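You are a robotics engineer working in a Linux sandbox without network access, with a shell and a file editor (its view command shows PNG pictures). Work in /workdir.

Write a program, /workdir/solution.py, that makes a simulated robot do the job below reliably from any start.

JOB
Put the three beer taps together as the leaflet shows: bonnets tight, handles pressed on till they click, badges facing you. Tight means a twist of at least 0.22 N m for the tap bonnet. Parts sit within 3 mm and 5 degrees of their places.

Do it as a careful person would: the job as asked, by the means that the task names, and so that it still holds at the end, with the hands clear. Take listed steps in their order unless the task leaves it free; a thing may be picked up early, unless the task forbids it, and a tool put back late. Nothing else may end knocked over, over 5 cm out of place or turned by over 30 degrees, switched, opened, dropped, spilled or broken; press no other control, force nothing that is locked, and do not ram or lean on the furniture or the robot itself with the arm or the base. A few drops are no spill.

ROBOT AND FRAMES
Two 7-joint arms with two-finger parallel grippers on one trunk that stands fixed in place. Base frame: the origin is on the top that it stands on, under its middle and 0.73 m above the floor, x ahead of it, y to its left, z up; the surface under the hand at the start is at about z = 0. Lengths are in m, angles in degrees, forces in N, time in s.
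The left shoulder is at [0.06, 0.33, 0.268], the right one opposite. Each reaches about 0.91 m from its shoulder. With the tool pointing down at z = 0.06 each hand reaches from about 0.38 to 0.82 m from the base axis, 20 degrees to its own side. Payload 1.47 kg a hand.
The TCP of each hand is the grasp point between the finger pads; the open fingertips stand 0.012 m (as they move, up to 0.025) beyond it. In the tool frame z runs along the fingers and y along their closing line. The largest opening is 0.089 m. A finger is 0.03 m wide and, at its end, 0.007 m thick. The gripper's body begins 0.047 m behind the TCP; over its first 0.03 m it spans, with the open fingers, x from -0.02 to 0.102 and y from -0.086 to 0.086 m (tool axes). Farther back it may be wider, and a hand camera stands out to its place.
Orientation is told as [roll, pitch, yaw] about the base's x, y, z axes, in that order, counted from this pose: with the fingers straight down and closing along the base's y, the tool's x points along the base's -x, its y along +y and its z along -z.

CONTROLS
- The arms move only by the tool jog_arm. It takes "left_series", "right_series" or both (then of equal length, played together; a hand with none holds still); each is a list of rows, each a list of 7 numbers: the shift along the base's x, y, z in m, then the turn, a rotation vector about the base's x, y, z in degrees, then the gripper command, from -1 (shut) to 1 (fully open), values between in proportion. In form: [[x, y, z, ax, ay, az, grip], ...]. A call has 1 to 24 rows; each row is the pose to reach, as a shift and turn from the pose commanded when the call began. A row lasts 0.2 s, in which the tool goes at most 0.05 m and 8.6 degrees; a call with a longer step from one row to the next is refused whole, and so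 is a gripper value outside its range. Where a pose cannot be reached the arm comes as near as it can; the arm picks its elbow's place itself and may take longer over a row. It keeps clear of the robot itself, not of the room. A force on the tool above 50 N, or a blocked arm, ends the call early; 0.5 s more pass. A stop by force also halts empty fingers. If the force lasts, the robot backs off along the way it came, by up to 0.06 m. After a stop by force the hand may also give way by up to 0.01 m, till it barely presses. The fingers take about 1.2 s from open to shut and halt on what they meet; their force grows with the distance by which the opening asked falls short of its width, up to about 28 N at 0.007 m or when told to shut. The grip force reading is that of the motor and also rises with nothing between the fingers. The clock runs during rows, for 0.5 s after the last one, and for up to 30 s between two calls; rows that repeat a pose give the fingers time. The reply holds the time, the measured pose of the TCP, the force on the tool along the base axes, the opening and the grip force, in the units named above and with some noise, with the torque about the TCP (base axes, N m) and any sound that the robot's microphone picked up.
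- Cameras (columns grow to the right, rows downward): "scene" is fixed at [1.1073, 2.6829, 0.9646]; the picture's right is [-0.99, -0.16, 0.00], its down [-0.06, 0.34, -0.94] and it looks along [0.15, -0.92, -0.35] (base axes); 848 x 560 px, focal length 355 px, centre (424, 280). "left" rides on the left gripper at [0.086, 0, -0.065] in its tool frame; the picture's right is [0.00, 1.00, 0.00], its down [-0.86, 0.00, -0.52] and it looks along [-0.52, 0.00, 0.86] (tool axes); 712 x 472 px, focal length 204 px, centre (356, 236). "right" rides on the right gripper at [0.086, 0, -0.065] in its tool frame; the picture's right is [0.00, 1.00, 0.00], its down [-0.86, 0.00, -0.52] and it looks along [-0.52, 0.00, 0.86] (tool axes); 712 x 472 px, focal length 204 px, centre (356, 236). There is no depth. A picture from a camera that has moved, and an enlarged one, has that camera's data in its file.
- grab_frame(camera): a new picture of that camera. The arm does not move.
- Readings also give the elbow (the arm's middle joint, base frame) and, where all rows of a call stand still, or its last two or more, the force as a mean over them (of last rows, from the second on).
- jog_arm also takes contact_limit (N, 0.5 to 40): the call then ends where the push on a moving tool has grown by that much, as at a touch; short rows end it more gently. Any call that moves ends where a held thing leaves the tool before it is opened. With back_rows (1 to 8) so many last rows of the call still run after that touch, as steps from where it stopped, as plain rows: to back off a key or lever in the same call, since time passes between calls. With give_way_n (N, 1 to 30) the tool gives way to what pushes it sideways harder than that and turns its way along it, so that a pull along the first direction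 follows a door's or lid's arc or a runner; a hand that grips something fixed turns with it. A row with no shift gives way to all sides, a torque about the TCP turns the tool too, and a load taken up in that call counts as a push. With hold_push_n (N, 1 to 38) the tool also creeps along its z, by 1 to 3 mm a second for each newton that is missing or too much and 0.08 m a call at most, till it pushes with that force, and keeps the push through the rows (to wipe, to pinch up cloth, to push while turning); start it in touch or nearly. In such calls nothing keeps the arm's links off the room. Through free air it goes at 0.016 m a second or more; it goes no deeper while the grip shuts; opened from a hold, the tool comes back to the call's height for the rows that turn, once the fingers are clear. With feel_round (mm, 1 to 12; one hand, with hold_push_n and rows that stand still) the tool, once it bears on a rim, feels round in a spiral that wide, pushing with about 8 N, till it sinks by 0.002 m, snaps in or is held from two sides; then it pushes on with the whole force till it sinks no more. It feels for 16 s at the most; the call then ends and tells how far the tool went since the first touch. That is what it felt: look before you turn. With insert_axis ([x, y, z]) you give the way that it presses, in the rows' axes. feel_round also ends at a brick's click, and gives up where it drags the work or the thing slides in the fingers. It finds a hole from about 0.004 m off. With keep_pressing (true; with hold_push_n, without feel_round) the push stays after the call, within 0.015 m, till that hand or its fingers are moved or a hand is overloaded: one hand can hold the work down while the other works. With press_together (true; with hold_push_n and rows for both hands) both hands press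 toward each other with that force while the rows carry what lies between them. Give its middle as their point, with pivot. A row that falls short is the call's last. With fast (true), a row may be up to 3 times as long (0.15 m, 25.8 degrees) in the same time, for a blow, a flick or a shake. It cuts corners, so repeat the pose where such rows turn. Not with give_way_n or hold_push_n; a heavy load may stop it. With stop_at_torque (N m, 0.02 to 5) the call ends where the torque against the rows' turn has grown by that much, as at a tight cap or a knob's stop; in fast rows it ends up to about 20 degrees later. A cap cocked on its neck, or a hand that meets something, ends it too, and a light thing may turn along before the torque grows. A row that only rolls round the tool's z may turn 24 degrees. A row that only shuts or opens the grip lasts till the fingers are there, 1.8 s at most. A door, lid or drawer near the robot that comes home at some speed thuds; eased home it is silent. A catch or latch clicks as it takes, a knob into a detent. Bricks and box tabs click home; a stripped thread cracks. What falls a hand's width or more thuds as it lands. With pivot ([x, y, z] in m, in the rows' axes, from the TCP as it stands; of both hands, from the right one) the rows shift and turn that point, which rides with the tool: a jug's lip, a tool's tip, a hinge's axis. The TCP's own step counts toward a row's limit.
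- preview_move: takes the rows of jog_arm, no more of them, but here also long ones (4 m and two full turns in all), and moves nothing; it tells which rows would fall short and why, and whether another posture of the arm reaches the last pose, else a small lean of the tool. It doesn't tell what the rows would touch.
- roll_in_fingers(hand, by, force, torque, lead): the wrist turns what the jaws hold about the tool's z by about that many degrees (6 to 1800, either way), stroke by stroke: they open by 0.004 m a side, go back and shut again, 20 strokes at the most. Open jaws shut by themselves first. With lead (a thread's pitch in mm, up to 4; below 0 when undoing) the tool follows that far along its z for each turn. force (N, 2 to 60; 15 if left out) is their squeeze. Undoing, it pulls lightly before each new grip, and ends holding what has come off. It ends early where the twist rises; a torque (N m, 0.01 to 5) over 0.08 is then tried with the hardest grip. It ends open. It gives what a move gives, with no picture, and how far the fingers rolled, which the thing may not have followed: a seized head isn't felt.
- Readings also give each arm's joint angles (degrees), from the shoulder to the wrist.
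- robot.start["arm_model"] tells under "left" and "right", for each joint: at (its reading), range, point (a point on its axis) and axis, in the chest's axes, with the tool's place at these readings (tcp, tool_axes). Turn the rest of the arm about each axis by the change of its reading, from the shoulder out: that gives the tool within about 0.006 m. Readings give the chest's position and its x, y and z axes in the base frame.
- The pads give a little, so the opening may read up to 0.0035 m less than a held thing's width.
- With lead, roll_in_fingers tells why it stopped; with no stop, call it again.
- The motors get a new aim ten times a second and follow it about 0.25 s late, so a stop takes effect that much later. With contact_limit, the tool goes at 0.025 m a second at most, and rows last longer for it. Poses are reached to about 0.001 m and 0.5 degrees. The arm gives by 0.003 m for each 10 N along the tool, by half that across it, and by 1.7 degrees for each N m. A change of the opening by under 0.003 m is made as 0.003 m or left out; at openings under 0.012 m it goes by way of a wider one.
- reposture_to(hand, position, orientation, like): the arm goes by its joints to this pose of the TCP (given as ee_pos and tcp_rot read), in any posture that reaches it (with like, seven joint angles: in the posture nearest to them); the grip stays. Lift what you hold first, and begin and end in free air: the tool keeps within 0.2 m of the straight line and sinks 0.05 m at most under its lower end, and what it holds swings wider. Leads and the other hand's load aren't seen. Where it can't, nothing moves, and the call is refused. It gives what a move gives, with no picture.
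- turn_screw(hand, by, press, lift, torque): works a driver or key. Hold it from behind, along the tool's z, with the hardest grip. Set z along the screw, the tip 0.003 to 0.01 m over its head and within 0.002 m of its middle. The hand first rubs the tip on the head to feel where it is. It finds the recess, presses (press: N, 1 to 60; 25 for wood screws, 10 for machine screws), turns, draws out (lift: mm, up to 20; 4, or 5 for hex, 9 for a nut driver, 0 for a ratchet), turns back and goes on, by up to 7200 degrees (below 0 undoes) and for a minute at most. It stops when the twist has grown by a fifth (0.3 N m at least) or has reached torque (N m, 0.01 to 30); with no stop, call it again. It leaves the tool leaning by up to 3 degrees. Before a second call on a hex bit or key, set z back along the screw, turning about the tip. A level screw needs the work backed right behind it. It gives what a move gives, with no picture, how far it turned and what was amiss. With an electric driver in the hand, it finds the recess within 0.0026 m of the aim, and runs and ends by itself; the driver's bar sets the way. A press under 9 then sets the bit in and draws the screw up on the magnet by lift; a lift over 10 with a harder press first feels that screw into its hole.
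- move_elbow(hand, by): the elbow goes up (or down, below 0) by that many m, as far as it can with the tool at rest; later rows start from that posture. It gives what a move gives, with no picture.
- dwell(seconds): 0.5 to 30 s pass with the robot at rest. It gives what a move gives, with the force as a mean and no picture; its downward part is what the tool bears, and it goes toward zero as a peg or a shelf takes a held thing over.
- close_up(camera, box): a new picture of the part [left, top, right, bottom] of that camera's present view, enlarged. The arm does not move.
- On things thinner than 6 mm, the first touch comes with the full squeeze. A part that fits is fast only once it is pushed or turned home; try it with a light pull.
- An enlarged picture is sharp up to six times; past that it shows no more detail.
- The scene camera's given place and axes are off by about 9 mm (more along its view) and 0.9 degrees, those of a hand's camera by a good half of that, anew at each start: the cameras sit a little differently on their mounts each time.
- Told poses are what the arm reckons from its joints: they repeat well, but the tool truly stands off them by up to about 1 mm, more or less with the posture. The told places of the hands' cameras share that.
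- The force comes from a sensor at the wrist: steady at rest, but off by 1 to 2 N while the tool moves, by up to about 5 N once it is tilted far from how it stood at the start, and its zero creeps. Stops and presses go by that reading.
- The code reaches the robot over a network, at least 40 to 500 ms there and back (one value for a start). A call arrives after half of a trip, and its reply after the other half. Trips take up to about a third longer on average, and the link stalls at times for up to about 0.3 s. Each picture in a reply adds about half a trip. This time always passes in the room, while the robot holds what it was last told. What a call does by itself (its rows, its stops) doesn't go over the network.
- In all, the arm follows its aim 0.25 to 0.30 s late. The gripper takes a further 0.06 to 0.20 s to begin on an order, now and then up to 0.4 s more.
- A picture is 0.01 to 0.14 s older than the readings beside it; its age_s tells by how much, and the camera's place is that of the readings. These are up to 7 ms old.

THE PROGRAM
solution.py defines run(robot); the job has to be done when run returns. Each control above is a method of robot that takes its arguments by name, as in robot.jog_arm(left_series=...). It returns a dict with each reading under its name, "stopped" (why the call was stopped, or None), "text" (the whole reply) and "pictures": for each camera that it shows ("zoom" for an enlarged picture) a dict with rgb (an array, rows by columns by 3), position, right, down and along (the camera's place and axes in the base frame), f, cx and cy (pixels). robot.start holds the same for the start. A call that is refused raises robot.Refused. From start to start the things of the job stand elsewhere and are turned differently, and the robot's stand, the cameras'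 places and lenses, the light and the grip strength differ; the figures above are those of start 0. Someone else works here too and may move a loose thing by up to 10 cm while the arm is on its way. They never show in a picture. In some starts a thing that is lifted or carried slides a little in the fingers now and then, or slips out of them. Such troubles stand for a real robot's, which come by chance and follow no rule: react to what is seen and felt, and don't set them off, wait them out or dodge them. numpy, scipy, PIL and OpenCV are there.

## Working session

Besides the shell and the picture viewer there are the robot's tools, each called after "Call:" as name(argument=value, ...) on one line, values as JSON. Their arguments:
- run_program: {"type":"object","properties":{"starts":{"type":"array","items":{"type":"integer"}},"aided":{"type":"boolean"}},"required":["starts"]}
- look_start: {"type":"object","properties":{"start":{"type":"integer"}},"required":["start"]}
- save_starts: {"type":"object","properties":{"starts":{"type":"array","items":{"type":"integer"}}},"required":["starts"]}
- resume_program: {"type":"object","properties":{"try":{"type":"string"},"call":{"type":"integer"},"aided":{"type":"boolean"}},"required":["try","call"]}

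Start 0 reads:
time: 0.0
left_ee_pos: [0.0687, 0.7303, 0.3662]
left_tcp_rot: [0.0, 0.0, 0.0]
left_force: [0.0, 0.0, 0.0]
left_moment: [0.0, 0.0, 0.0]
left_width: 0.0888
left_grip_force: 0.0
left_joint angles: [-88.6, -14.7, -0.2, 109.5, -0.1, 85.1, 91.2]
left_elbow: [0.0589, 0.3071, 0.5651]
right_ee_pos: [0.3841, 0.0742, 0.3706]
right_tcp_rot: [0.0, 0.0, 0.0]
right_force: [0.0, 0.0, 0.0]
right_moment: [0.0, 0.0, 0.0]
right_width: 0.0888
right_grip_force: 0.0
right_joint angles: [46.9, 9.0, 5.0, 82.6, -0.8, 88.4, -128.2]
right_elbow: [0.1231, -0.2562, 0.5489]
chest position: [-0.0001, -0.0, 0.2679]
chest axes: [[1.0, 0.0, 0.0], [0.0, 1.0, 0.0], [0.0, 0.0, 1.0]]
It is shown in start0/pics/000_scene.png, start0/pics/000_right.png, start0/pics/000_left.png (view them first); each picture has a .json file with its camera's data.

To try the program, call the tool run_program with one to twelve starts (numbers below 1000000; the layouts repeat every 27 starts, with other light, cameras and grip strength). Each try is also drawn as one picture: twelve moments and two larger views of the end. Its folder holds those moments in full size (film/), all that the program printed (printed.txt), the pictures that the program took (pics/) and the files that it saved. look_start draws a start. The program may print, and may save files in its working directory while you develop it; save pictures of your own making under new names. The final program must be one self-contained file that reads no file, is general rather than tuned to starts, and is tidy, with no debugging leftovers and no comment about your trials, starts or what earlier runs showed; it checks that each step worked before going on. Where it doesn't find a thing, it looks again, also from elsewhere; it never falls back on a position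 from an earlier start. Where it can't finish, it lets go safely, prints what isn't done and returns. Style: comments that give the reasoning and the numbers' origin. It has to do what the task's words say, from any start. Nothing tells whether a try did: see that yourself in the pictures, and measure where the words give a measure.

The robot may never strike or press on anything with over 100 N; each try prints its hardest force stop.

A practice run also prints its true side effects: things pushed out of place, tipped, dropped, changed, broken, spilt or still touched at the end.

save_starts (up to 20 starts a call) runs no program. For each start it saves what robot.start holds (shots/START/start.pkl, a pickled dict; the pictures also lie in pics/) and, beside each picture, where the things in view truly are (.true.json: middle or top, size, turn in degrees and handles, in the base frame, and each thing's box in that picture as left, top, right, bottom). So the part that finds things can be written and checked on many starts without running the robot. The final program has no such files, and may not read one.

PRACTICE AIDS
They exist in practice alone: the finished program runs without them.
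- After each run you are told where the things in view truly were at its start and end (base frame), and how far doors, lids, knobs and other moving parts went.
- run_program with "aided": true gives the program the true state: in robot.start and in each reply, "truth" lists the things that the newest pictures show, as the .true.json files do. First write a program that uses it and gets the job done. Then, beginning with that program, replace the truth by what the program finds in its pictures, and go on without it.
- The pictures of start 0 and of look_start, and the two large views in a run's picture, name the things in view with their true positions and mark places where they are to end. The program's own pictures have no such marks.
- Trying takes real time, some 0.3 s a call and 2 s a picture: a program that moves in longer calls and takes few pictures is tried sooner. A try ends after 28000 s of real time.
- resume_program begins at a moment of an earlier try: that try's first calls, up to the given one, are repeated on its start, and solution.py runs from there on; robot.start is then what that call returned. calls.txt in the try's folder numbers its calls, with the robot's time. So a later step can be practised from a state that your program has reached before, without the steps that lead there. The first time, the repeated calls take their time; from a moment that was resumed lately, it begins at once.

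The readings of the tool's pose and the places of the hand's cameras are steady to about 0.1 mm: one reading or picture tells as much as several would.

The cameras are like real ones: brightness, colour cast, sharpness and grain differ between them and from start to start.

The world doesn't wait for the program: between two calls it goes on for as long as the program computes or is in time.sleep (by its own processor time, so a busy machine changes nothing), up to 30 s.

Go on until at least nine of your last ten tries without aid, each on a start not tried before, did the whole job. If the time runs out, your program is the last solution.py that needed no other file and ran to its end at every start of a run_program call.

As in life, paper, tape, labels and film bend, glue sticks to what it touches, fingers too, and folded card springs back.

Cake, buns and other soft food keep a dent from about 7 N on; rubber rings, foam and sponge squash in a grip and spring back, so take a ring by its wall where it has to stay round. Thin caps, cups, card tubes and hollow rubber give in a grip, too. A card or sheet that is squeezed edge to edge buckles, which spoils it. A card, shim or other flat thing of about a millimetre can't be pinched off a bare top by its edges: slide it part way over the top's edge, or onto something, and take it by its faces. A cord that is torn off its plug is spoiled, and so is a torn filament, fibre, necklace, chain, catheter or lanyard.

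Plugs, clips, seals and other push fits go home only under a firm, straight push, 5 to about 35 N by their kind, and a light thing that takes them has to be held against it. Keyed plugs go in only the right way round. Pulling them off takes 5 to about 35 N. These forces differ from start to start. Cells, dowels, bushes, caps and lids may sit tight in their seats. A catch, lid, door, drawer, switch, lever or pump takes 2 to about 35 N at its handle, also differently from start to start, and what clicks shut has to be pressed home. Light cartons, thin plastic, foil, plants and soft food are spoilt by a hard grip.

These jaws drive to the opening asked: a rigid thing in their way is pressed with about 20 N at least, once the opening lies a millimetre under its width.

```bash
cd /workdir; ls -laR . | head -50; cat start0/pics/*.json; nproc; free -g; python3 --version; pip list 2>/dev/null | head -60
```

```text
.:
total 16
drwxr-xr-x  4 agent agent 4096 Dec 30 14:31 .
drwxr-xr-x 22 root  root  4096 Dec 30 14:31 ..
drwxr-xr-x  2 agent agent 4096 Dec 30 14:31 pics
drwxr-xr-x  3 agent agent 4096 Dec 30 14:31 start0

./pics:
total 8
drwxr-xr-x 2 agent agent 4096 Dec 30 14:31 .
drwxr-xr-x 4 agent agent 4096 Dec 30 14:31 ..

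./start0:
total 12
drwxr-xr-x 3 agent agent 4096 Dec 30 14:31 .
drwxr-xr-x 4 agent agent 4096 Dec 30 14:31 ..
drwxr-xr-x 2 agent agent 4096 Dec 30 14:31 pics

./start0/pics:
total 1620
drwxr-xr-x 2 agent agent   4096 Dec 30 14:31 .
drwxr-xr-x 3 agent agent   4096 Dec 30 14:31 ..
-rw-r--r-- 1 agent agent    197 Jan  1  1970 000_left.json
-rw-r--r-- 1 agent agent 472182 Jan  1  1970 000_left.png
-rw-r--r-- 1 agent agent    196 Jan  1  1970 000_right.json
-rw-r--r-- 1 agent agent 455528 Jan  1  1970 000_right.png
-rw-r--r-- 1 agent agent    198 Jan  1  1970 000_scene.json
-rw-r--r-- 1 agent agent 701820 Jan  1  1970 000_scene.png
{"position": [-0.0181, 0.7304, 0.432], "right": [0.0008, 1.0, -0.0006], "down": [0.8556, -0.0004, 0.5176], "along": [0.5176, -0.0009, -0.8556], "f": 203.9, "cx": 356.0, "cy": 236.0, "age_s": 0.046}{"position": [0.2975, 0.0732, 0.4343], "right": [-0.0007, 1.0, -0.001], "down": [0.8555, 0.0012, 0.5177], "along": [0.5177, -0.0005, -0.8555], "f": 203.9, "cx": 356.0, "cy": 236.0, "age_s": 0.037}{"position": [1.1073, 2.6829, 0.9646], "right": [-0.9865, -0.164, 0.0], "down": [-0.0571, 0.3432, -0.9375], "along": [0.1537, -0.9248, -0.3479], "f": 355.0, "cx": 424.0, "cy": 280.0, "age_s": 0.039}2
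               total        used        free      shared  buff/cache   available
Mem:               3           0           3           0           0           3
Swap:              0           0           0
Python 3.13.15
```

View /workdir/start0/pics/000_scene.png

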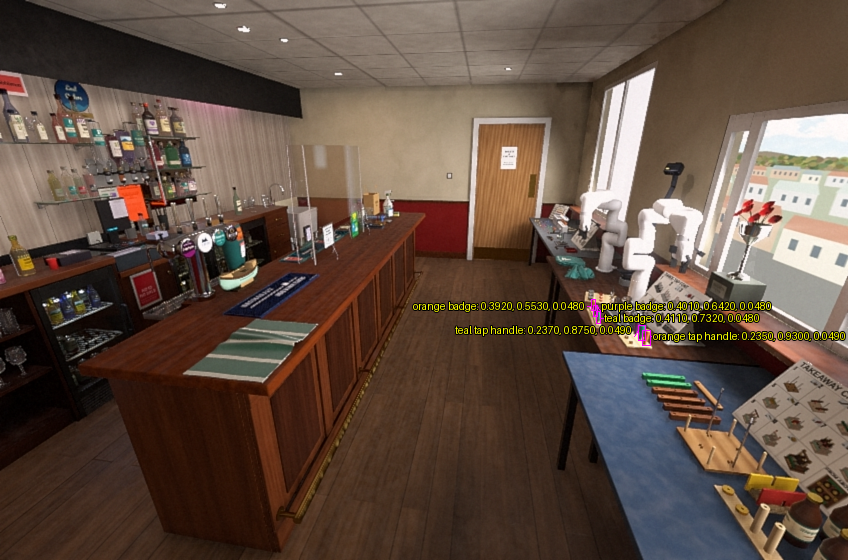

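View /workdir/start0/pics/000_right.png

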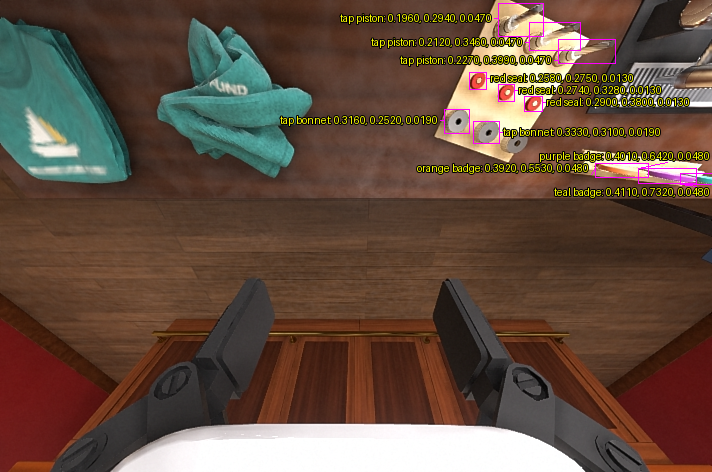

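View /workdir/start0/pics/000_left.png

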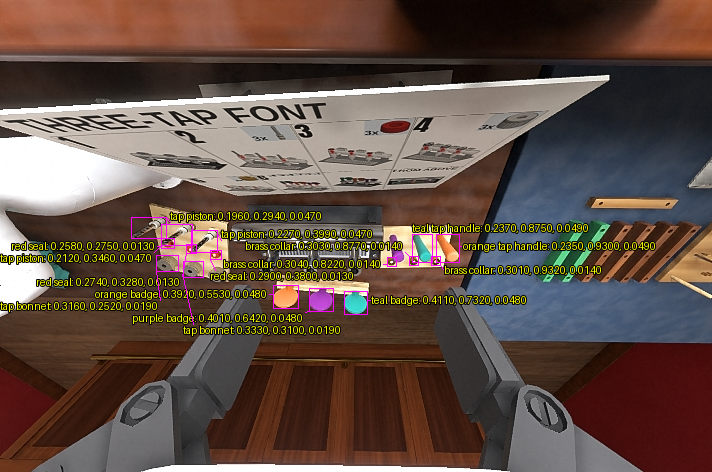

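Call:
save_starts(starts=[0,1,2,3,4,5,6,7,8,9,10,11,12,13,14,15,16,17,18,19])

```text
shots/0: start.pkl, pics/000_scene.true.json, pics/000_right.true.json, pics/000_left.true.json
shots/1: start.pkl, pics/000_scene.true.json, pics/000_right.true.json, pics/000_left.true.json
shots/2: start.pkl, pics/000_scene.true.json, pics/000_right.true.json, pics/000_left.true.json
shots/3: start.pkl, pics/000_scene.true.json, pics/000_right.true.json, pics/000_left.true.json
shots/4: start.pkl, pics/000_scene.true.json, pics/000_right.true.json, pics/000_left.true.json
shots/5: start.pkl, pics/000_scene.true.json, pics/000_right.true.json, pics/000_left.true.json
shots/6: start.pkl, pics/000_scene.true.json, pics/000_right.true.json, pics/000_left.true.json
shots/7: start.pkl, pics/000_scene.true.json, pics/000_right.true.json, pics/000_left.true.json
shots/8: start.pkl, pics/000_scene.true.json, pics/000_right.true.json, pics/000_left.true.json
shots/9: start.pkl, pics/000_scene.true.json, pics/000_right.true.json, pics/000_left.true.json
shots/10: start.pkl, pics/000_scene.true.json, pics/000_right.true.json, pics/000_left.true.json
shots/11: start.pkl, pics/000_scene.true.json, pics/000_right.true.json, pics/000_left.true.json
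shots/12: start.pkl, pics/000_scene.true.json, pics/000_right.true.json, pics/000_left.true.json
shots/13: start.pkl, pics/000_scene.true.json, pics/000_right.true.json, pics/000_left.true.json
shots/14: start.pkl, pics/000_scene.true.json, pics/000_right.true.json, pics/000_left.true.json
shots/15: start.pkl, pics/000_scene.true.json, pics/000_right.true.json, pics/000_left.true.json
shots/16: start.pkl, pics/000_scene.true.json, pics/000_right.true.json, pics/000_left.true.json
shots/17: start.pkl, pics/000_scene.true.json, pics/000_right.true.json, pics/000_left.true.json
shots/18: start.pkl, pics/000_scene.true.json, pics/000_right.true.json, pics/000_left.true.json
shots/19: start.pkl, pics/000_scene.true.json, pics/000_right.true.json, pics/000_left.true.json
```

Call:
look_start(start=1)

```text
time: 0.0
left_ee_pos: [0.0684, 0.7303, 0.3393]
left_tcp_rot: [0.0, 0.0, 0.0]
left_force: [0.0, 0.0, 0.0]
left_moment: [0.0, 0.0, 0.0]
left_width: 0.0889
left_grip_force: 0.1
left_joint angles: [-86.8, -15.2, -1.7, 114.4, -0.5, 80.8, 91.6]
left_elbow: [0.0568, 0.3041, 0.5651]
right_ee_pos: [0.3191, 0.0264, 0.3845]
right_tcp_rot: [0.0, 0.0, 0.1]
right_force: [0.0, 0.0, 0.0]
right_moment: [0.0, 0.0, 0.0]
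right_width: 0.0889
right_grip_force: 0.1
right_joint angles: [49.5, -6.4, 4.2, 98.3, 0.5, 88.1, -126.5]
right_elbow: [0.0701, -0.313, 0.5649]
chest position: [0.0001, -0.0, 0.2679]
chest axes: [[1.0, 0.0, 0.0], [0.0, 1.0, 0.0], [0.0, 0.0, 1.0]]
pictures: runs/002_start1/pics/000_scene.png, runs/002_start1/pics/000_right.png, runs/002_start1/pics/000_left.png
```

```bash
cd /workdir; ls shots/0 shots/0/pics; cat shots/0/pics/000_left.true.json | python3 -m json.tool | head -150; python3 -c "
import pickle
d=pickle.load(open('shots/0/start.pkl','rb'))
for k,v in d.items():
    if k!='pictures': print(k,v)
"
```

```text
shots/0:
pics
start.pkl

shots/0/pics:
000_left.json
000_left.png
000_left.true.json
000_right.json
000_right.png
000_right.true.json
000_scene.json
000_scene.png
000_scene.true.json
{
    "time_s": 0.0,
    "things": [
        {
            "name": "tap piston",
            "centre": [
                0.196,
                0.294,
                0.047
            ],
            "size": [
                0.016,
                0.016,
                0.077
            ],
            "yaw": 73.0,
            "tilt": 0,
            "foot_top_z": [
                0.008,
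                0.085
            ],
            "box": [
                131,
                217,
                166,
                238
            ]
        },
        {
            "name": "red seal",
            "centre": [
                0.258,
                0.275,
                0.013
            ],
            "size": [
                0.022,
                0.022,
                0.009
            ],
            "yaw": 73.0,
            "tilt": 0,
            "foot_top_z": [
                0.008,
                0.017
            ],
            "box": [
                161,
                238,
                174,
                248
            ]
        },
        {
            "name": "brass collar",
            "centre": [
                0.304,
                0.822,
                0.014
            ],
            "size": [
                0.02,
                0.02,
                0.012
            ],
            "yaw": 92.0,
            "tilt": 0,
            "foot_top_z": [
                0.008,
                0.02
            ],
            "box": [
                387,
                257,
                396,
                266
            ]
        },
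        {
            "name": "teal badge",
            "centre": [
                0.411,
                0.732,
                0.048
            ],
            "size": [
                0.06,
                0.008,
                0.079
            ],
            "yaw": 84.0,
            "tilt": 0,
            "foot_top_z": [
                0.008,
                0.087
            ],
            "box": [
                344,
                291,
                367,
                314
            ]
        },
        {
            "name": "tap piston",
            "centre": [
                0.212,
                0.346,
                0.047
            ],
            "size": [
                0.016,
                0.016,
                0.077
            ],
            "yaw": 73.0,
            "tilt": 0,
            "foot_top_z": [
                0.008,
                0.085
            ],
            "box": [
                161,
                224,
                192,
                245
            ]
        },
        {
            "name": "red seal",
            "centre": [
                0.274,
                0.328,
                0.013
            ],
            "size": [
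                0.022,
                0.022,
                0.009
            ],
            "yaw": 73.0,
            "tilt": 0,
            "foot_top_z": [
                0.008,
                0.017
            ],
            "box": [
                186,
                244,
                196,
stopped None
text time: 0.0
left_ee_pos: [0.0687, 0.7303, 0.3662]
left_tcp_rot: [0.0, 0.0, 0.0]
left_force: [0.0, 0.0, 0.0]
left_moment: [0.0, 0.0, 0.0]
left_width: 0.0888
left_grip_force: 0.0
left_joint angles: [-88.6, -14.7, -0.2, 109.5, -0.1, 85.1, 91.2]
left_elbow: [0.0589, 0.3071, 0.5651]
right_ee_pos: [0.3841, 0.0742, 0.3706]
right_tcp_rot: [0.0, 0.0, 0.0]
right_force: [0.0, 0.0, 0.0]
right_moment: [0.0, 0.0, 0.0]
right_width: 0.0888
right_grip_force: 0.0
right_joint angles: [46.9, 9.0, 5.0, 82.6, -0.8, 88.4, -128.2]
right_elbow: [0.1231, -0.2562, 0.5489]
chest position: [-0.0001, -0.0, 0.2679]
chest axes: [[1.0, 0.0, 0.0], [0.0, 1.0, 0.0], [0.0, 0.0, 1.0]]
time 0.0
left_ee_pos [0.0687, 0.7303, 0.3662]
left_tcp_rot [0.0, 0.0, 0.0]
left_force [0.0, 0.0, 0.0]
left_moment [0.0, 0.0, 0.0]
left_width 0.0888
left_grip_force 0.0
left_joint angles [-88.6, -14.7, -0.2, 109.5, -0.1, 85.1, 91.2]
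left_elbow [0.0589, 0.3071, 0.5651]
right_ee_pos [0.3841, 0.0742, 0.3706]
right_tcp_rot [0.0, 0.0, 0.0]
right_force [0.0, 0.0, 0.0]
right_moment [0.0, 0.0, 0.0]
right_width 0.0888
right_grip_force 0.0
right_joint angles [46.9, 9.0, 5.0, 82.6, -0.8, 88.4, -128.2]
right_elbow [0.1231, -0.2562, 0.5489]
chest position [-0.0001, -0.0, 0.2679]
chest axes [[1.0, 0.0, 0.0], [0.0, 1.0, 0.0], [0.0, 0.0, 1.0]]
arm_model {'left': {'at': [-88.57, -14.68, -0.15, 109.5, -0.05, 85.14, 91.23], 'range': [[-175.0, 175.0], [-116.0, 118.0], [-175.0, 175.0], [-3.0, 181.0], [-175.0, 175.0], [-95.0, 178.0], [-175.0, 175.0]], 'point': [[0.06, 0.33, 0.0], [0.06, 0.33, 0.0], [0.0582, 0.2558, 0.2835], [0.0593, 0.3065, 0.2968], [0.067, 0.6543, 0.3452], [0.067, 0.6543, 0.3452], [0.0687, 0.7303, 0.2483]], 'axis': [[0.0, 0.0, -1.0], [-0.9997, 0.0249, 0.0], [0.0063, 0.2533, -0.9674], [-0.9998, 0.0223, -0.0007], [-0.0223, -0.9962, 0.084], [-0.9998, 0.0224, 0.0002], [0.0002, -0.0007, 1.0]], 'slides': [False, False, False, False, False, False, False], 'tcp': [0.0686, 0.7304, 0.0985], 'tool_axes': [[-1.0, 0.0008, 0.0002], [0.0008, 1.0, 0.0007], [-0.0002, 0.0007, -1.0]]}, 'right': {'at': [46.86, 9.03, 4.96, 82.58, -0.77, 88.44, -128.25], 'range': [[-175.0, 175.0], [-116.0, 118.0], [-175.0, 175.0], [-3.0, 181.0], [-175.0, 175.0], [-95.0, 178.0], [-175.0, 175.0]], 'point': [[0.06, -0.33, 0.0], [0.06, -0.33, 0.0], [0.0914, -0.2965, 0.2894], [0.1234, -0.2557, 0.2812], [0.3374, 0.0143, 0.3493], [0.3374, 0.0143, 0.3493], [0.3844, 0.074, 0.2522]], 'axis': [[0.0, 0.0, 1.0], [-0.7297, 0.6838, 0.0], [0.1073, 0.1145, 0.9876], [-0.7853, 0.6189, 0.0136], [0.6185, 0.7853, -0.0275], [-0.7856, 0.6187, 0.0002], [-0.0002, 0.0, -1.0]], 'slides': [False, False, False, False, False, False, False], 'tcp': [0.3844, 0.074, 0.1025],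 'tool_axes': [[-1.0, -0.0004, 0.0002], [-0.0004, 1.0, 0.0], [-0.0002, 0.0, -1.0]]}}
```

View /workdir/runs/002_start1/pics/000_left.png

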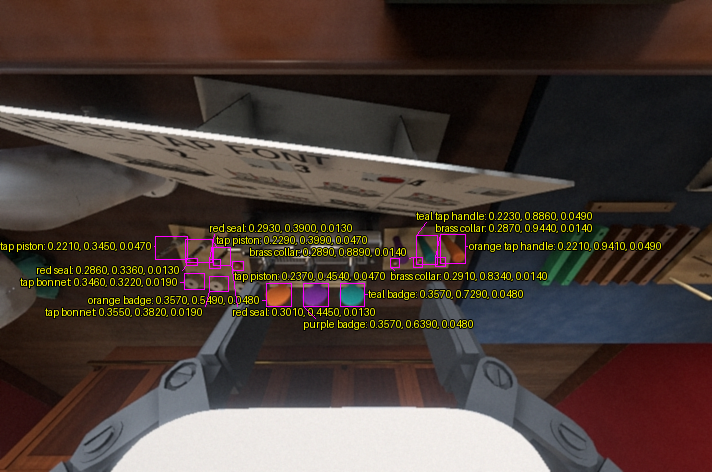

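```bash
cd /workdir; python3 -c "
import json,pickle
for s in range(20):
    T={}
    for c in ['scene','left','right']:
        j=json.load(open(f'shots/{s}/pics/000_{c}.true.json'))
        if s==0: print([k for k in j])
        for t in j['things']:
            T[(t['name'],tuple(t['centre']))]=t
    d=pickle.load(open(f'shots/{s}/start.pkl','rb'))
    print('---',s,d['left_ee_pos'],d['right_ee_pos'],d['chest position'],d['pictures']['left']['f'])
    if s<3:
      for k in sorted(T):
        t=T[k]; print({a:b for a,b in t.items() if a!='box'})
    else:
      print('; '.join(f\"{k[0]} {k[1][0]:.3f},{k[1][1]:.3f},{T[k]['yaw']:.0f}\" for k in sorted(T) if 'badge' in k[0] or 'handle' in k[0] or 'bonnet' in k[0] or 'font' in k[0]))
"
```

```text
['time_s', 'things']
['time_s', 'things']
['time_s', 'things']
--- 0 [0.0687, 0.7303, 0.3662] [0.3841, 0.0742, 0.3706] [-0.0001, -0.0, 0.2679] 203.9
{'name': 'brass collar', 'centre': [0.301, 0.932, 0.014], 'size': [0.02, 0.02, 0.012], 'yaw': 92.0, 'tilt': 0, 'foot_top_z': [0.008, 0.02]}
{'name': 'brass collar', 'centre': [0.303, 0.877, 0.014], 'size': [0.02, 0.02, 0.012], 'yaw': 92.0, 'tilt': 0, 'foot_top_z': [0.008, 0.02]}
{'name': 'brass collar', 'centre': [0.304, 0.822, 0.014], 'size': [0.02, 0.02, 0.012], 'yaw': 92.0, 'tilt': 0, 'foot_top_z': [0.008, 0.02]}
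{'name': 'orange badge', 'centre': [0.392, 0.553, 0.048], 'size': [0.06, 0.008, 0.079], 'yaw': 84.0, 'tilt': 0, 'foot_top_z': [0.008, 0.087]}
{'name': 'orange tap handle', 'centre': [0.235, 0.93, 0.049], 'size': [0.025, 0.025, 0.082], 'yaw': 92.0, 'tilt': 0, 'foot_top_z': [0.008, 0.09]}
{'name': 'purple badge', 'centre': [0.401, 0.642, 0.048], 'size': [0.06, 0.008, 0.079], 'yaw': 84.0, 'tilt': 0, 'foot_top_z': [0.008, 0.087]}
{'name': 'red seal', 'centre': [0.258, 0.275, 0.013], 'size': [0.022, 0.022, 0.009], 'yaw': 73.0, 'tilt': 0, 'foot_top_z': [0.008, 0.017]}
{'name': 'red seal', 'centre': [0.274, 0.328, 0.013], 'size': [0.022, 0.022, 0.009], 'yaw': 73.0, 'tilt': 0, 'foot_top_z': [0.008, 0.017]}
{'name': 'red seal', 'centre': [0.29, 0.38, 0.013], 'size': [0.022, 0.022, 0.009], 'yaw': 73.0, 'tilt': 0, 'foot_top_z': [0.008, 0.017]}
{'name': 'tap bonnet', 'centre': [0.316, 0.252, 0.019], 'size': [0.036, 0.036, 0.021], 'yaw': 73.0, 'tilt': 0, 'foot_top_z': [0.008, 0.029]}
{'name': 'tap bonnet', 'centre': [0.333, 0.31, 0.019], 'size': [0.036, 0.036, 0.021], 'yaw': 73.0, 'tilt': 0, 'foot_top_z': [0.008, 0.029]}
{'name': 'tap piston', 'centre': [0.196, 0.294, 0.047], 'size': [0.016, 0.016, 0.077], 'yaw': 73.0, 'tilt': 0, 'foot_top_z': [0.008, 0.085]}
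{'name': 'tap piston', 'centre': [0.212, 0.346, 0.047], 'size': [0.016, 0.016, 0.077], 'yaw': 73.0, 'tilt': 0, 'foot_top_z': [0.008, 0.085]}
{'name': 'tap piston', 'centre': [0.227, 0.399, 0.047], 'size': [0.016, 0.016, 0.077], 'yaw': 73.0, 'tilt': 0, 'foot_top_z': [0.008, 0.085]}
{'name': 'teal badge', 'centre': [0.411, 0.732, 0.048], 'size': [0.06, 0.008, 0.079], 'yaw': 84.0, 'tilt': 0, 'foot_top_z': [0.008, 0.087]}
{'name': 'teal tap handle', 'centre': [0.237, 0.875, 0.049], 'size': [0.025, 0.025, 0.082], 'yaw': 92.0, 'tilt': 0, 'foot_top_z': [0.008, 0.09]}
--- 1 [0.0684, 0.7303, 0.3393] [0.3191, 0.0264, 0.3845] [0.0001, -0.0, 0.2679] 203.9
{'name': 'brass collar', 'centre': [0.287, 0.944, 0.014], 'size': [0.02, 0.02, 0.012], 'yaw': 92.0, 'tilt': 0, 'foot_top_z': [0.008, 0.02]}
{'name': 'brass collar', 'centre': [0.289, 0.889, 0.014], 'size': [0.02, 0.02, 0.012], 'yaw': 92.0, 'tilt': 0, 'foot_top_z': [0.008, 0.02]}
{'name': 'brass collar', 'centre': [0.291, 0.834, 0.014], 'size': [0.02, 0.02, 0.012], 'yaw': 92.0, 'tilt': 0, 'foot_top_z': [0.008, 0.02]}
{'name': 'orange badge', 'centre': [0.357, 0.549, 0.048], 'size': [0.06, 0.008, 0.079], 'yaw': 90.0, 'tilt': 0, 'foot_top_z': [0.008, 0.087]}
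{'name': 'orange tap handle', 'centre': [0.221, 0.941, 0.049], 'size': [0.025, 0.025, 0.082], 'yaw': 92.0, 'tilt': 0, 'foot_top_z': [0.008, 0.09]}
{'name': 'purple badge', 'centre': [0.357, 0.639, 0.048], 'size': [0.06, 0.008, 0.079], 'yaw': 90.0, 'tilt': 0, 'foot_top_z': [0.008, 0.087]}
{'name': 'red seal', 'centre': [0.286, 0.336, 0.013], 'size': [0.022, 0.022, 0.009], 'yaw': 82.0, 'tilt': 0, 'foot_top_z': [0.008, 0.017]}
{'name': 'red seal', 'centre': [0.293, 0.39, 0.013], 'size': [0.022, 0.022, 0.009], 'yaw': 82.0, 'tilt': 0, 'foot_top_z': [0.008, 0.017]}
{'name': 'red seal', 'centre': [0.301, 0.445, 0.013], 'size': [0.022, 0.022, 0.009], 'yaw': 82.0, 'tilt': 0, 'foot_top_z': [0.008, 0.017]}
{'name': 'tap bonnet', 'centre': [0.346, 0.322, 0.019], 'size': [0.036, 0.036, 0.021], 'yaw': 82.0, 'tilt': 0, 'foot_top_z': [0.008, 0.029]}
{'name': 'tap bonnet', 'centre': [0.355, 0.382, 0.019], 'size': [0.036, 0.036, 0.021], 'yaw': 82.0, 'tilt': 0, 'foot_top_z': [0.008, 0.029]}
{'name': 'tap piston', 'centre': [0.221, 0.345, 0.047], 'size': [0.016, 0.016, 0.077], 'yaw': 82.0, 'tilt': 0, 'foot_top_z': [0.008, 0.085]}
{'name': 'tap piston', 'centre': [0.229, 0.399, 0.047], 'size': [0.016, 0.016, 0.077], 'yaw': 82.0, 'tilt': 0, 'foot_top_z': [0.008, 0.085]}
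{'name': 'tap piston', 'centre': [0.237, 0.454, 0.047], 'size': [0.016, 0.016, 0.077], 'yaw': 82.0, 'tilt': 0, 'foot_top_z': [0.008, 0.085]}
{'name': 'teal badge', 'centre': [0.357, 0.729, 0.048], 'size': [0.06, 0.008, 0.079], 'yaw': 90.0, 'tilt': 0, 'foot_top_z': [0.008, 0.087]}
{'name': 'teal tap handle', 'centre': [0.223, 0.886, 0.049], 'size': [0.025, 0.025, 0.082], 'yaw': 92.0, 'tilt': 0, 'foot_top_z': [0.008, 0.09]}
--- 2 [0.069, 0.7304, 0.3799] [0.3902, 0.0331, 0.3001] [-0.0003, -0.0, 0.2681] 203.9
{'name': 'brass collar', 'centre': [0.32, 0.963, 0.014], 'size': [0.02, 0.02, 0.012], 'yaw': 98.0, 'tilt': 0, 'foot_top_z': [0.008, 0.02]}
{'name': 'brass collar', 'centre': [0.328, 0.908, 0.014], 'size': [0.02, 0.02, 0.012], 'yaw': 98.0, 'tilt': 0, 'foot_top_z': [0.008, 0.02]}
{'name': 'brass collar', 'centre': [0.336, 0.854, 0.014], 'size': [0.02, 0.02, 0.012], 'yaw': 98.0, 'tilt': 0, 'foot_top_z': [0.008, 0.02]}
{'name': 'orange badge', 'centre': [0.42, 0.56, 0.048], 'size': [0.06, 0.008, 0.079], 'yaw': 88.0, 'tilt': 0, 'foot_top_z': [0.008, 0.087]}
{'name': 'orange tap handle', 'centre': [0.255, 0.953, 0.049], 'size': [0.025, 0.025, 0.082], 'yaw': 98.0, 'tilt': 0, 'foot_top_z': [0.008, 0.09]}
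{'name': 'purple badge', 'centre': [0.423, 0.65, 0.048], 'size': [0.06, 0.008, 0.079], 'yaw': 88.0, 'tilt': 0, 'foot_top_z': [0.008, 0.087]}
{'name': 'red seal', 'centre': [0.273, 0.326, 0.013], 'size': [0.022, 0.022, 0.009], 'yaw': 70.0, 'tilt': 0, 'foot_top_z': [0.008, 0.017]}
{'name': 'red seal', 'centre': [0.291, 0.378, 0.013], 'size': [0.022, 0.022, 0.009], 'yaw': 70.0, 'tilt': 0, 'foot_top_z': [0.008, 0.017]}
{'name': 'red seal', 'centre': [0.31, 0.429, 0.013], 'size': [0.022, 0.022, 0.009], 'yaw': 70.0, 'tilt': 0, 'foot_top_z': [0.008, 0.017]}
{'name': 'tap bonnet', 'centre': [0.329, 0.3, 0.019], 'size': [0.036, 0.036, 0.021], 'yaw': 70.0, 'tilt': 0, 'foot_top_z': [0.008, 0.029]}
{'name': 'tap bonnet', 'centre': [0.35, 0.357, 0.019], 'size': [0.036, 0.036, 0.021], 'yaw': 70.0, 'tilt': 0, 'foot_top_z': [0.008, 0.029]}
{'name': 'tap piston', 'centre': [0.211, 0.348, 0.047], 'size': [0.016, 0.016, 0.077], 'yaw': 70.0, 'tilt': 0, 'foot_top_z': [0.008, 0.085]}
{'name': 'tap piston', 'centre': [0.23, 0.4, 0.047], 'size': [0.016, 0.016, 0.077], 'yaw': 70.0, 'tilt': 0, 'foot_top_z': [0.008, 0.085]}
{'name': 'tap piston', 'centre': [0.248, 0.451, 0.047], 'size': [0.016, 0.016, 0.077], 'yaw': 70.0, 'tilt': 0, 'foot_top_z': [0.008, 0.085]}
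{'name': 'teal badge', 'centre': [0.426, 0.74, 0.048], 'size': [0.06, 0.008, 0.079], 'yaw': 88.0, 'tilt': 0, 'foot_top_z': [0.008, 0.087]}
{'name': 'teal tap handle', 'centre': [0.263, 0.899, 0.049], 'size': [0.025, 0.025, 0.082], 'yaw': 98.0, 'tilt': 0, 'foot_top_z': [0.008, 0.09]}
--- 3 [0.068, 0.7302, 0.3968] [0.3874, 0.057, 0.3505] [-0.0001, 0.0, 0.2679] 203.9
orange badge 0.389,0.523,80; orange tap handle 0.236,0.964,100; purple badge 0.404,0.612,80; tap bonnet 0.313,0.360,121; tap bonnet 0.344,0.309,121; teal badge 0.418,0.700,80; teal tap handle 0.245,0.910,100
--- 4 [0.0684, 0.7303, 0.3103] [0.4626, 0.0051, 0.3574] [-0.0, -0.0, 0.2679] 203.9
orange badge 0.348,0.523,82; orange tap handle 0.319,0.950,96; purple badge 0.360,0.612,82; purple tap handle 0.331,0.841,96; tap bonnet 0.348,0.259,70; tap bonnet 0.369,0.316,70; tap bonnet 0.389,0.373,70; teal badge 0.371,0.702,82; teal tap handle 0.325,0.896,96
--- 5 [0.069, 0.7304, 0.394] [0.3155, 0.0563, 0.3875] [0.0001, 0.0001, 0.2682] 203.9
orange badge 0.355,0.573,90; orange tap handle 0.274,0.964,100; purple badge 0.356,0.663,90; tap bonnet 0.281,0.282,63; tap bonnet 0.308,0.336,63; tap bonnet 0.335,0.390,63; teal badge 0.356,0.753,90; teal tap handle 0.284,0.910,100
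--- 6 [0.0683, 0.7304, 0.3669] [0.317, 0.0453, 0.3795] [0.0003, -0.0001, 0.268] 203.9
orange badge 0.388,0.548,97; orange tap handle 0.324,0.947,74; purple badge 0.378,0.638,97; tap bonnet 0.328,0.429,105; tap bonnet 0.344,0.371,105; tap bonnet 0.360,0.313,105; teal badge 0.368,0.727,97; teal tap handle 0.309,0.894,74
--- 7 [0.0678, 0.7306, 0.3527] [0.3893, 0.0435, 0.3502] [-0.0, 0.0002, 0.268] 203.9
orange badge 0.371,0.536,92; orange tap handle 0.341,0.972,94; purple badge 0.368,0.626,92; tap bonnet 0.333,0.286,87; tap bonnet 0.336,0.346,87; tap bonnet 0.339,0.406,87; teal badge 0.365,0.716,92; teal tap handle 0.345,0.918,94
--- 8 [0.0683, 0.7303, 0.3281] [0.3885, 0.0495, 0.3318] [0.0002, -0.0, 0.2678] 203.9
orange badge 0.363,0.552,88; orange tap handle 0.305,0.961,96; purple badge 0.367,0.642,88; tap bonnet 0.293,0.282,62; tap bonnet 0.322,0.336,62; tap bonnet 0.350,0.389,62; teal badge 0.370,0.732,88; teal tap handle 0.311,0.906,96
--- 9 [0.0685, 0.7306, 0.3001] [0.3899, 0.0331, 0.3612] [0.0001, -0.0, 0.2681] 203.9
orange badge 0.399,0.581,90; orange tap handle 0.254,0.973,72; purple badge 0.399,0.671,90; tap bonnet 0.297,0.284,62; tap bonnet 0.325,0.337,62; teal badge 0.399,0.761,90; teal tap handle 0.237,0.921,72
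--- 10 [0.0685, 0.7299, 0.3599] [0.392, 0.0161, 0.3899] [0.0001, 0.0, 0.2679] 203.9
orange badge 0.392,0.498,102; orange tap handle 0.230,0.976,73; purple badge 0.373,0.587,102; tap bonnet 0.405,0.285,86; tap bonnet 0.410,0.345,86; teal badge 0.355,0.675,102; teal tap handle 0.214,0.924,73
--- 11 [0.0688, 0.7304, 0.3265] [0.3187, 0.0328, 0.3689] [-0.0, -0.0, 0.2681] 203.9
orange badge 0.369,0.551,81; orange tap handle 0.259,0.934,90; purple badge 0.382,0.640,81; tap bonnet 0.366,0.374,109; tap bonnet 0.385,0.316,109; teal badge 0.396,0.729,81; teal tap handle 0.259,0.879,90
--- 12 [0.0684, 0.7305, 0.3786] [0.3873, 0.0605, 0.3279] [0.0002, -0.0, 0.268] 203.9
orange badge 0.403,0.554,107; orange tap handle 0.292,0.936,85; purple badge 0.377,0.640,107; tap bonnet 0.399,0.410,101; tap bonnet 0.411,0.350,101; teal badge 0.352,0.726,107; teal tap handle 0.287,0.881,85
--- 13 [0.0689, 0.7302, 0.3138] [0.3886, 0.0461, 0.3267] [-0.0002, 0.0002, 0.268] 203.9
orange badge 0.341,0.515,69; orange tap handle 0.261,0.934,102; purple badge 0.373,0.599,69; tap bonnet 0.345,0.395,92; tap bonnet 0.347,0.335,92; tap bonnet 0.349,0.274,92; teal badge 0.404,0.683,69; teal tap handle 0.272,0.881,102
--- 14 [0.069, 0.7299, 0.3886] [0.3905, 0.0295, 0.3151] [0.0001, -0.0, 0.268] 203.9
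orange badge 0.396,0.605,95; orange tap handle 0.221,0.978,87; purple badge 0.388,0.695,95; tap bonnet 0.315,0.367,111; tap bonnet 0.337,0.311,111; teal badge 0.380,0.784,95; teal tap handle 0.217,0.923,87
--- 15 [0.0689, 0.7304, 0.398] [0.4621, 0.0231, 0.3611] [-0.0001, 0.0, 0.268] 203.9
orange badge 0.387,0.625,94; orange tap handle 0.192,0.955,100; purple badge 0.380,0.715,94; tap bonnet 0.297,0.315,87; tap bonnet 0.301,0.375,87; teal badge 0.373,0.805,94; teal tap handle 0.202,0.901,100
--- 16 [0.0681, 0.7306, 0.3963] [0.3886, 0.0479, 0.3481] [-0.0001, 0.0, 0.268] 203.9
orange badge 0.400,0.545,84; orange tap handle 0.244,0.932,102; purple badge 0.409,0.635,84; tap bonnet 0.287,0.401,114; tap bonnet 0.311,0.345,114; tap bonnet 0.336,0.290,114; teal badge 0.419,0.724,84; teal tap handle 0.256,0.878,102
--- 17 [0.0688, 0.7303, 0.3513] [0.391, 0.0227, 0.3859] [0.0, 0.0001, 0.2681] 203.9
orange badge 0.428,0.594,92; orange tap handle 0.220,0.931,112; purple badge 0.425,0.684,92; purple tap handle 0.262,0.829,112; tap bonnet 0.313,0.458,121; tap bonnet 0.344,0.407,121; tap bonnet 0.375,0.355,121; teal badge 0.422,0.774,92; teal tap handle 0.241,0.880,112
--- 18 [0.0681, 0.7302, 0.3027] [0.4627, 0.0081, 0.3471] [0.0001, 0.0001, 0.2679] 203.9
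orange badge 0.381,0.525,89; orange tap handle 0.297,0.931,94; purple badge 0.383,0.615,89; tap bonnet 0.297,0.274,73; tap bonnet 0.315,0.332,73; teal badge 0.385,0.705,89; teal tap handle 0.301,0.876,94
--- 19 [0.0686, 0.7304, 0.3412] [0.4551, 0.0852, 0.2885] [0.0001, -0.0, 0.2682] 203.9
orange badge 0.396,0.539,97; orange tap handle 0.274,0.939,86; purple badge 0.384,0.629,97; tap bonnet 0.339,0.297,87; tap bonnet 0.343,0.357,87; teal badge 0.373,0.718,97; teal tap handle 0.271,0.885,86
```

```bash
cd /workdir; python3 -c "
import pickle
from PIL import Image
d=pickle.load(open('shots/0/start.pkl','rb'))
print({k:v for k,v in d['pictures']['left'].items() if k!='rgb'})
im=Image.fromarray(d['pictures']['left']['rgb']).crop((100,80,620,340)).resize((1560,780),Image.LANCZOS); im.save('/tmp/a.png')
im=Image.fromarray(d['pictures']['scene']['rgb']).crop((540,160,780,380)).resize((1200,1100),Image.LANCZOS); im.save('/tmp/b.png')
import cv2,scipy,numpy; print(cv2.__version__,scipy.__version__,numpy.__version__)
"
```

```text
{'position': array([-0.0181,  0.7304,  0.432 ]), 'right': array([ 8.e-04,  1.e+00, -6.e-04]), 'down': array([ 8.556e-01, -4.000e-04,  5.176e-01]), 'along': array([ 0.5176, -0.0009, -0.8556]), 'f': 203.9, 'cx': 356.0, 'cy': 236.0, 'age_s': 0.046}
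4.12.0 1.16.1 2.3.5
```

View /tmp/a.png

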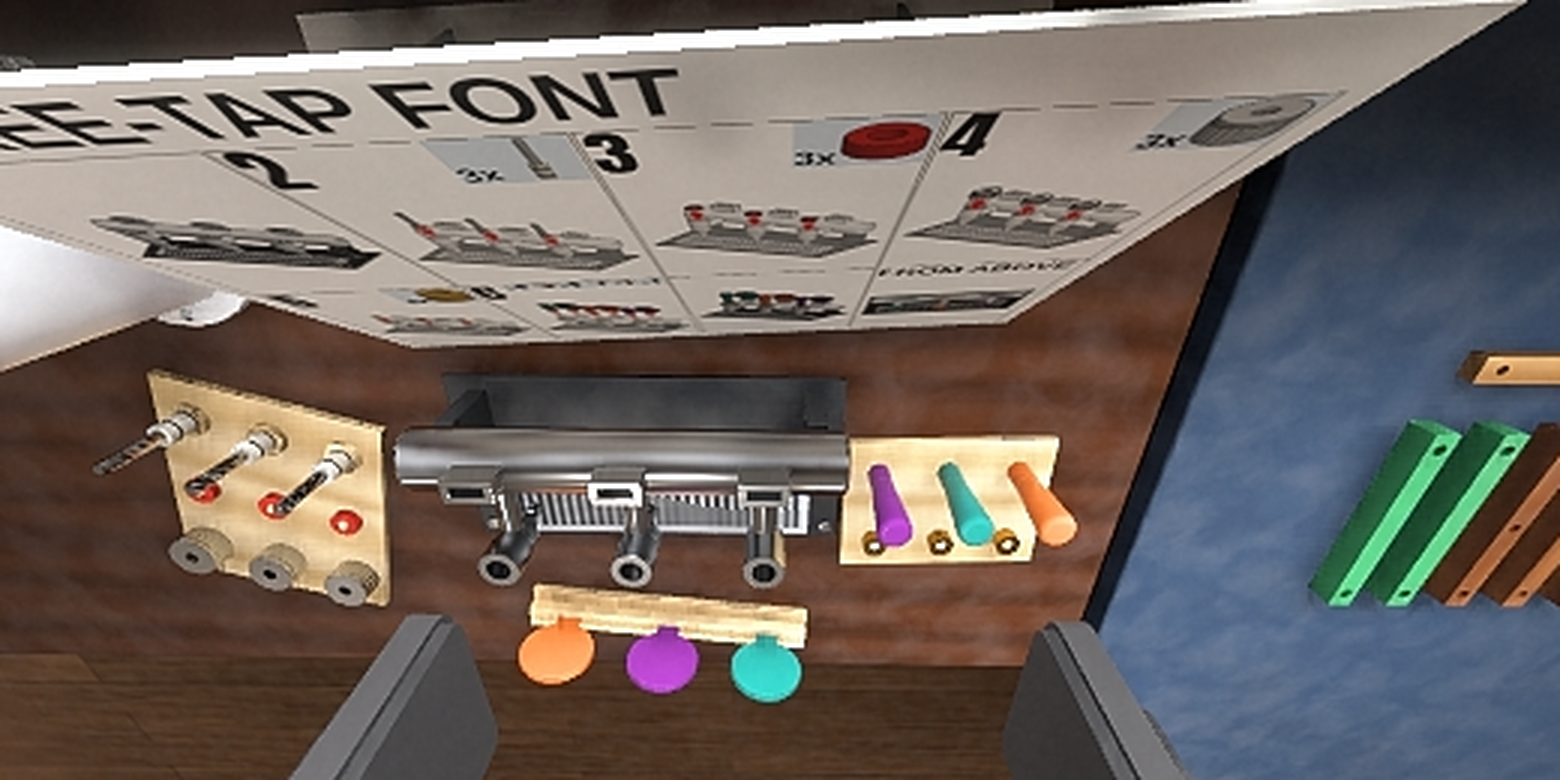

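View /tmp/b.png

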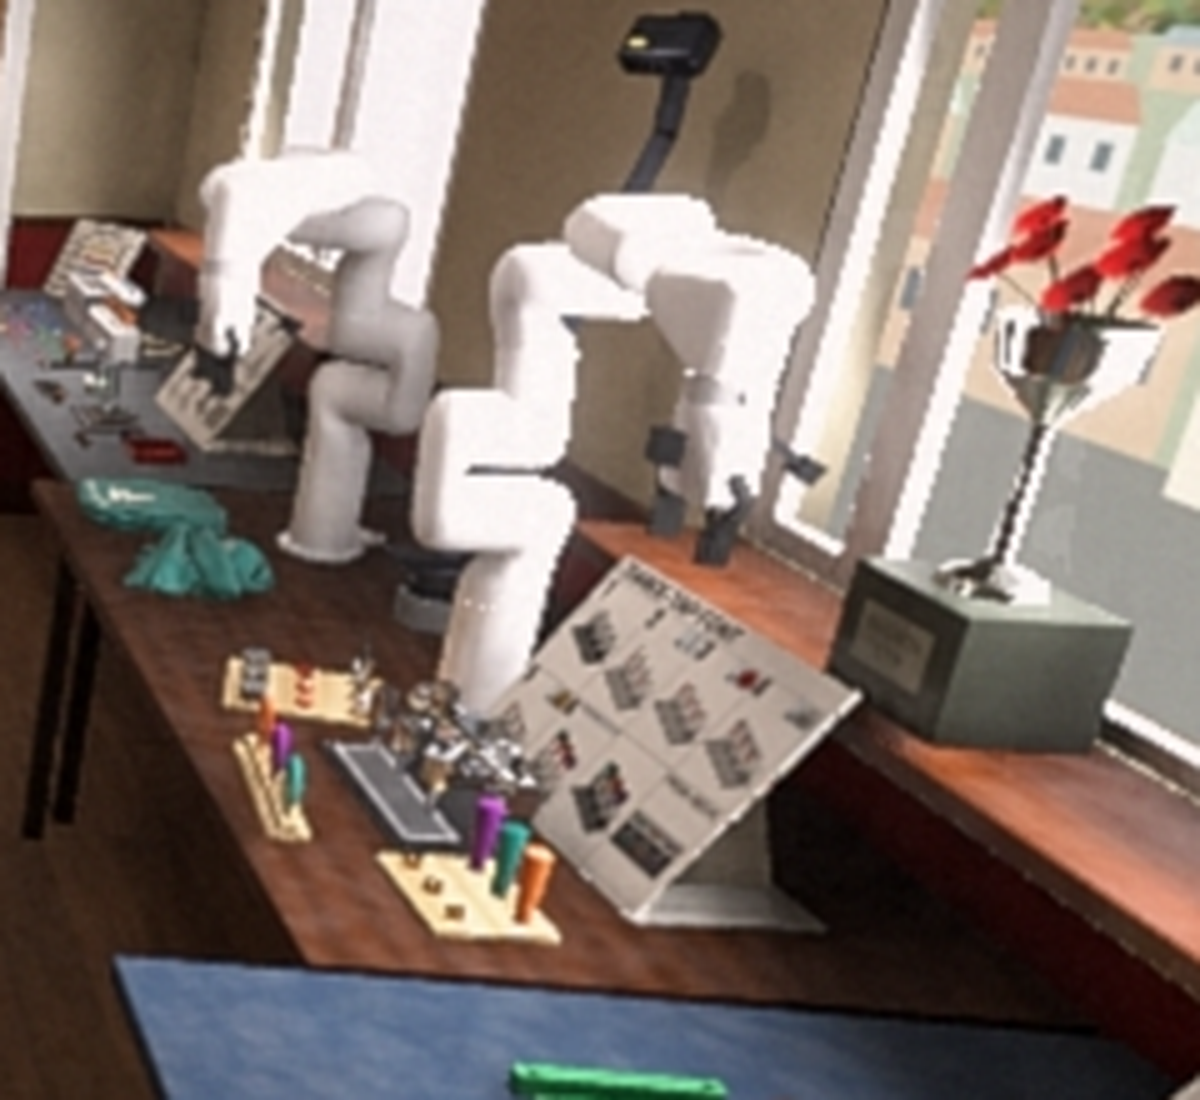

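```bash
mkdir -p /workdir/dev; cd /workdir; cat > dev/base.py <<'EOF'
import numpy as np, cv2, pickle, time
from scipy.spatial.transform import Rotation as Rot

R0 = np.diag([-1.0, 1.0, -1.0])
def rpy2R(rpy):
    return Rot.from_euler('xyz', rpy, degrees=True).as_matrix() @ R0

class Arm:
    def __init__(s, robot, hand='left'):
        s.r = robot; s.h = hand; s.last = robot.start
        s.p = np.array(robot.start[hand+'_ee_pos'], float)
        s.R = rpy2R(robot.start[hand+'_tcp_rot'])
        s.g = 1.0
    def rows(s, p, R, step=0.045, astep=8.0):
        d = np.array(p) - s.p
        rv = Rot.from_matrix(R @ s.R.T).as_rotvec(degrees=True)
        n = max(1, int(np.ceil(max(np.linalg.norm(d)/step, np.linalg.norm(rv)/astep))))
        return d, rv, n
    def move(s, p=None, rpy=None, g=None, step=0.045, **kw):
        p = s.p.copy() if p is None else np.array(p, float)
        R = s.R if rpy is None else rpy2R(rpy)
        if g is not None: s.g = g
        while True:
            d, rv, n = s.rows(p, R, step)
            m = min(n, 24)
            rows = [list(d*(i+1)/n) + list(rv*(i+1)/n) + [s.g] for i in range(m)]
            rep = s.r.jog_arm(**{s.h+'_series': rows}, **kw)
            s.last = rep
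            s.p = s.p + d*m/n; s.R = Rot.from_rotvec(rv*m/n, degrees=True).as_matrix() @ s.R
            if rep['stopped']:
                s.p = np.array(rep[s.h+'_ee_pos']); s.R = rpy2R(rep[s.h+'_tcp_rot'])
                return rep
            if m == n: return rep
EOF
cat dev/base.py > solution.py; cat >> solution.py <<'EOF'
def run(robot):
    a = Arm(robot)
    r = a.move([0.30, 0.65, 0.33]); print(r['text'], list(r['pictures']))
    for yaw in (90,-90,170,-170):
        print(yaw, robot.preview_move(left_series=[[0,0,0,0,0,yaw,1]])['text'])
    r = a.move(rpy=[0,0,90]); print(r['text'])
    r = a.move(rpy=[0,0,179]); print(r['text'])
    r = a.move([0.22,0.68,0.27]); print(r['text'])
    r = robot.grab_frame(camera='left'); print(r['text'])
    for box in ([150,0,560,272],[150,100,560,372],[150,200,560,472]):
        r = robot.close_up(camera='left', box=box); print(r['text'], {k:v for k,v in r['pictures']['zoom'].items() if k!='rgb'}, r['pictures']['zoom']['rgb'].shape)
EOF
```

```text
(no output)
```

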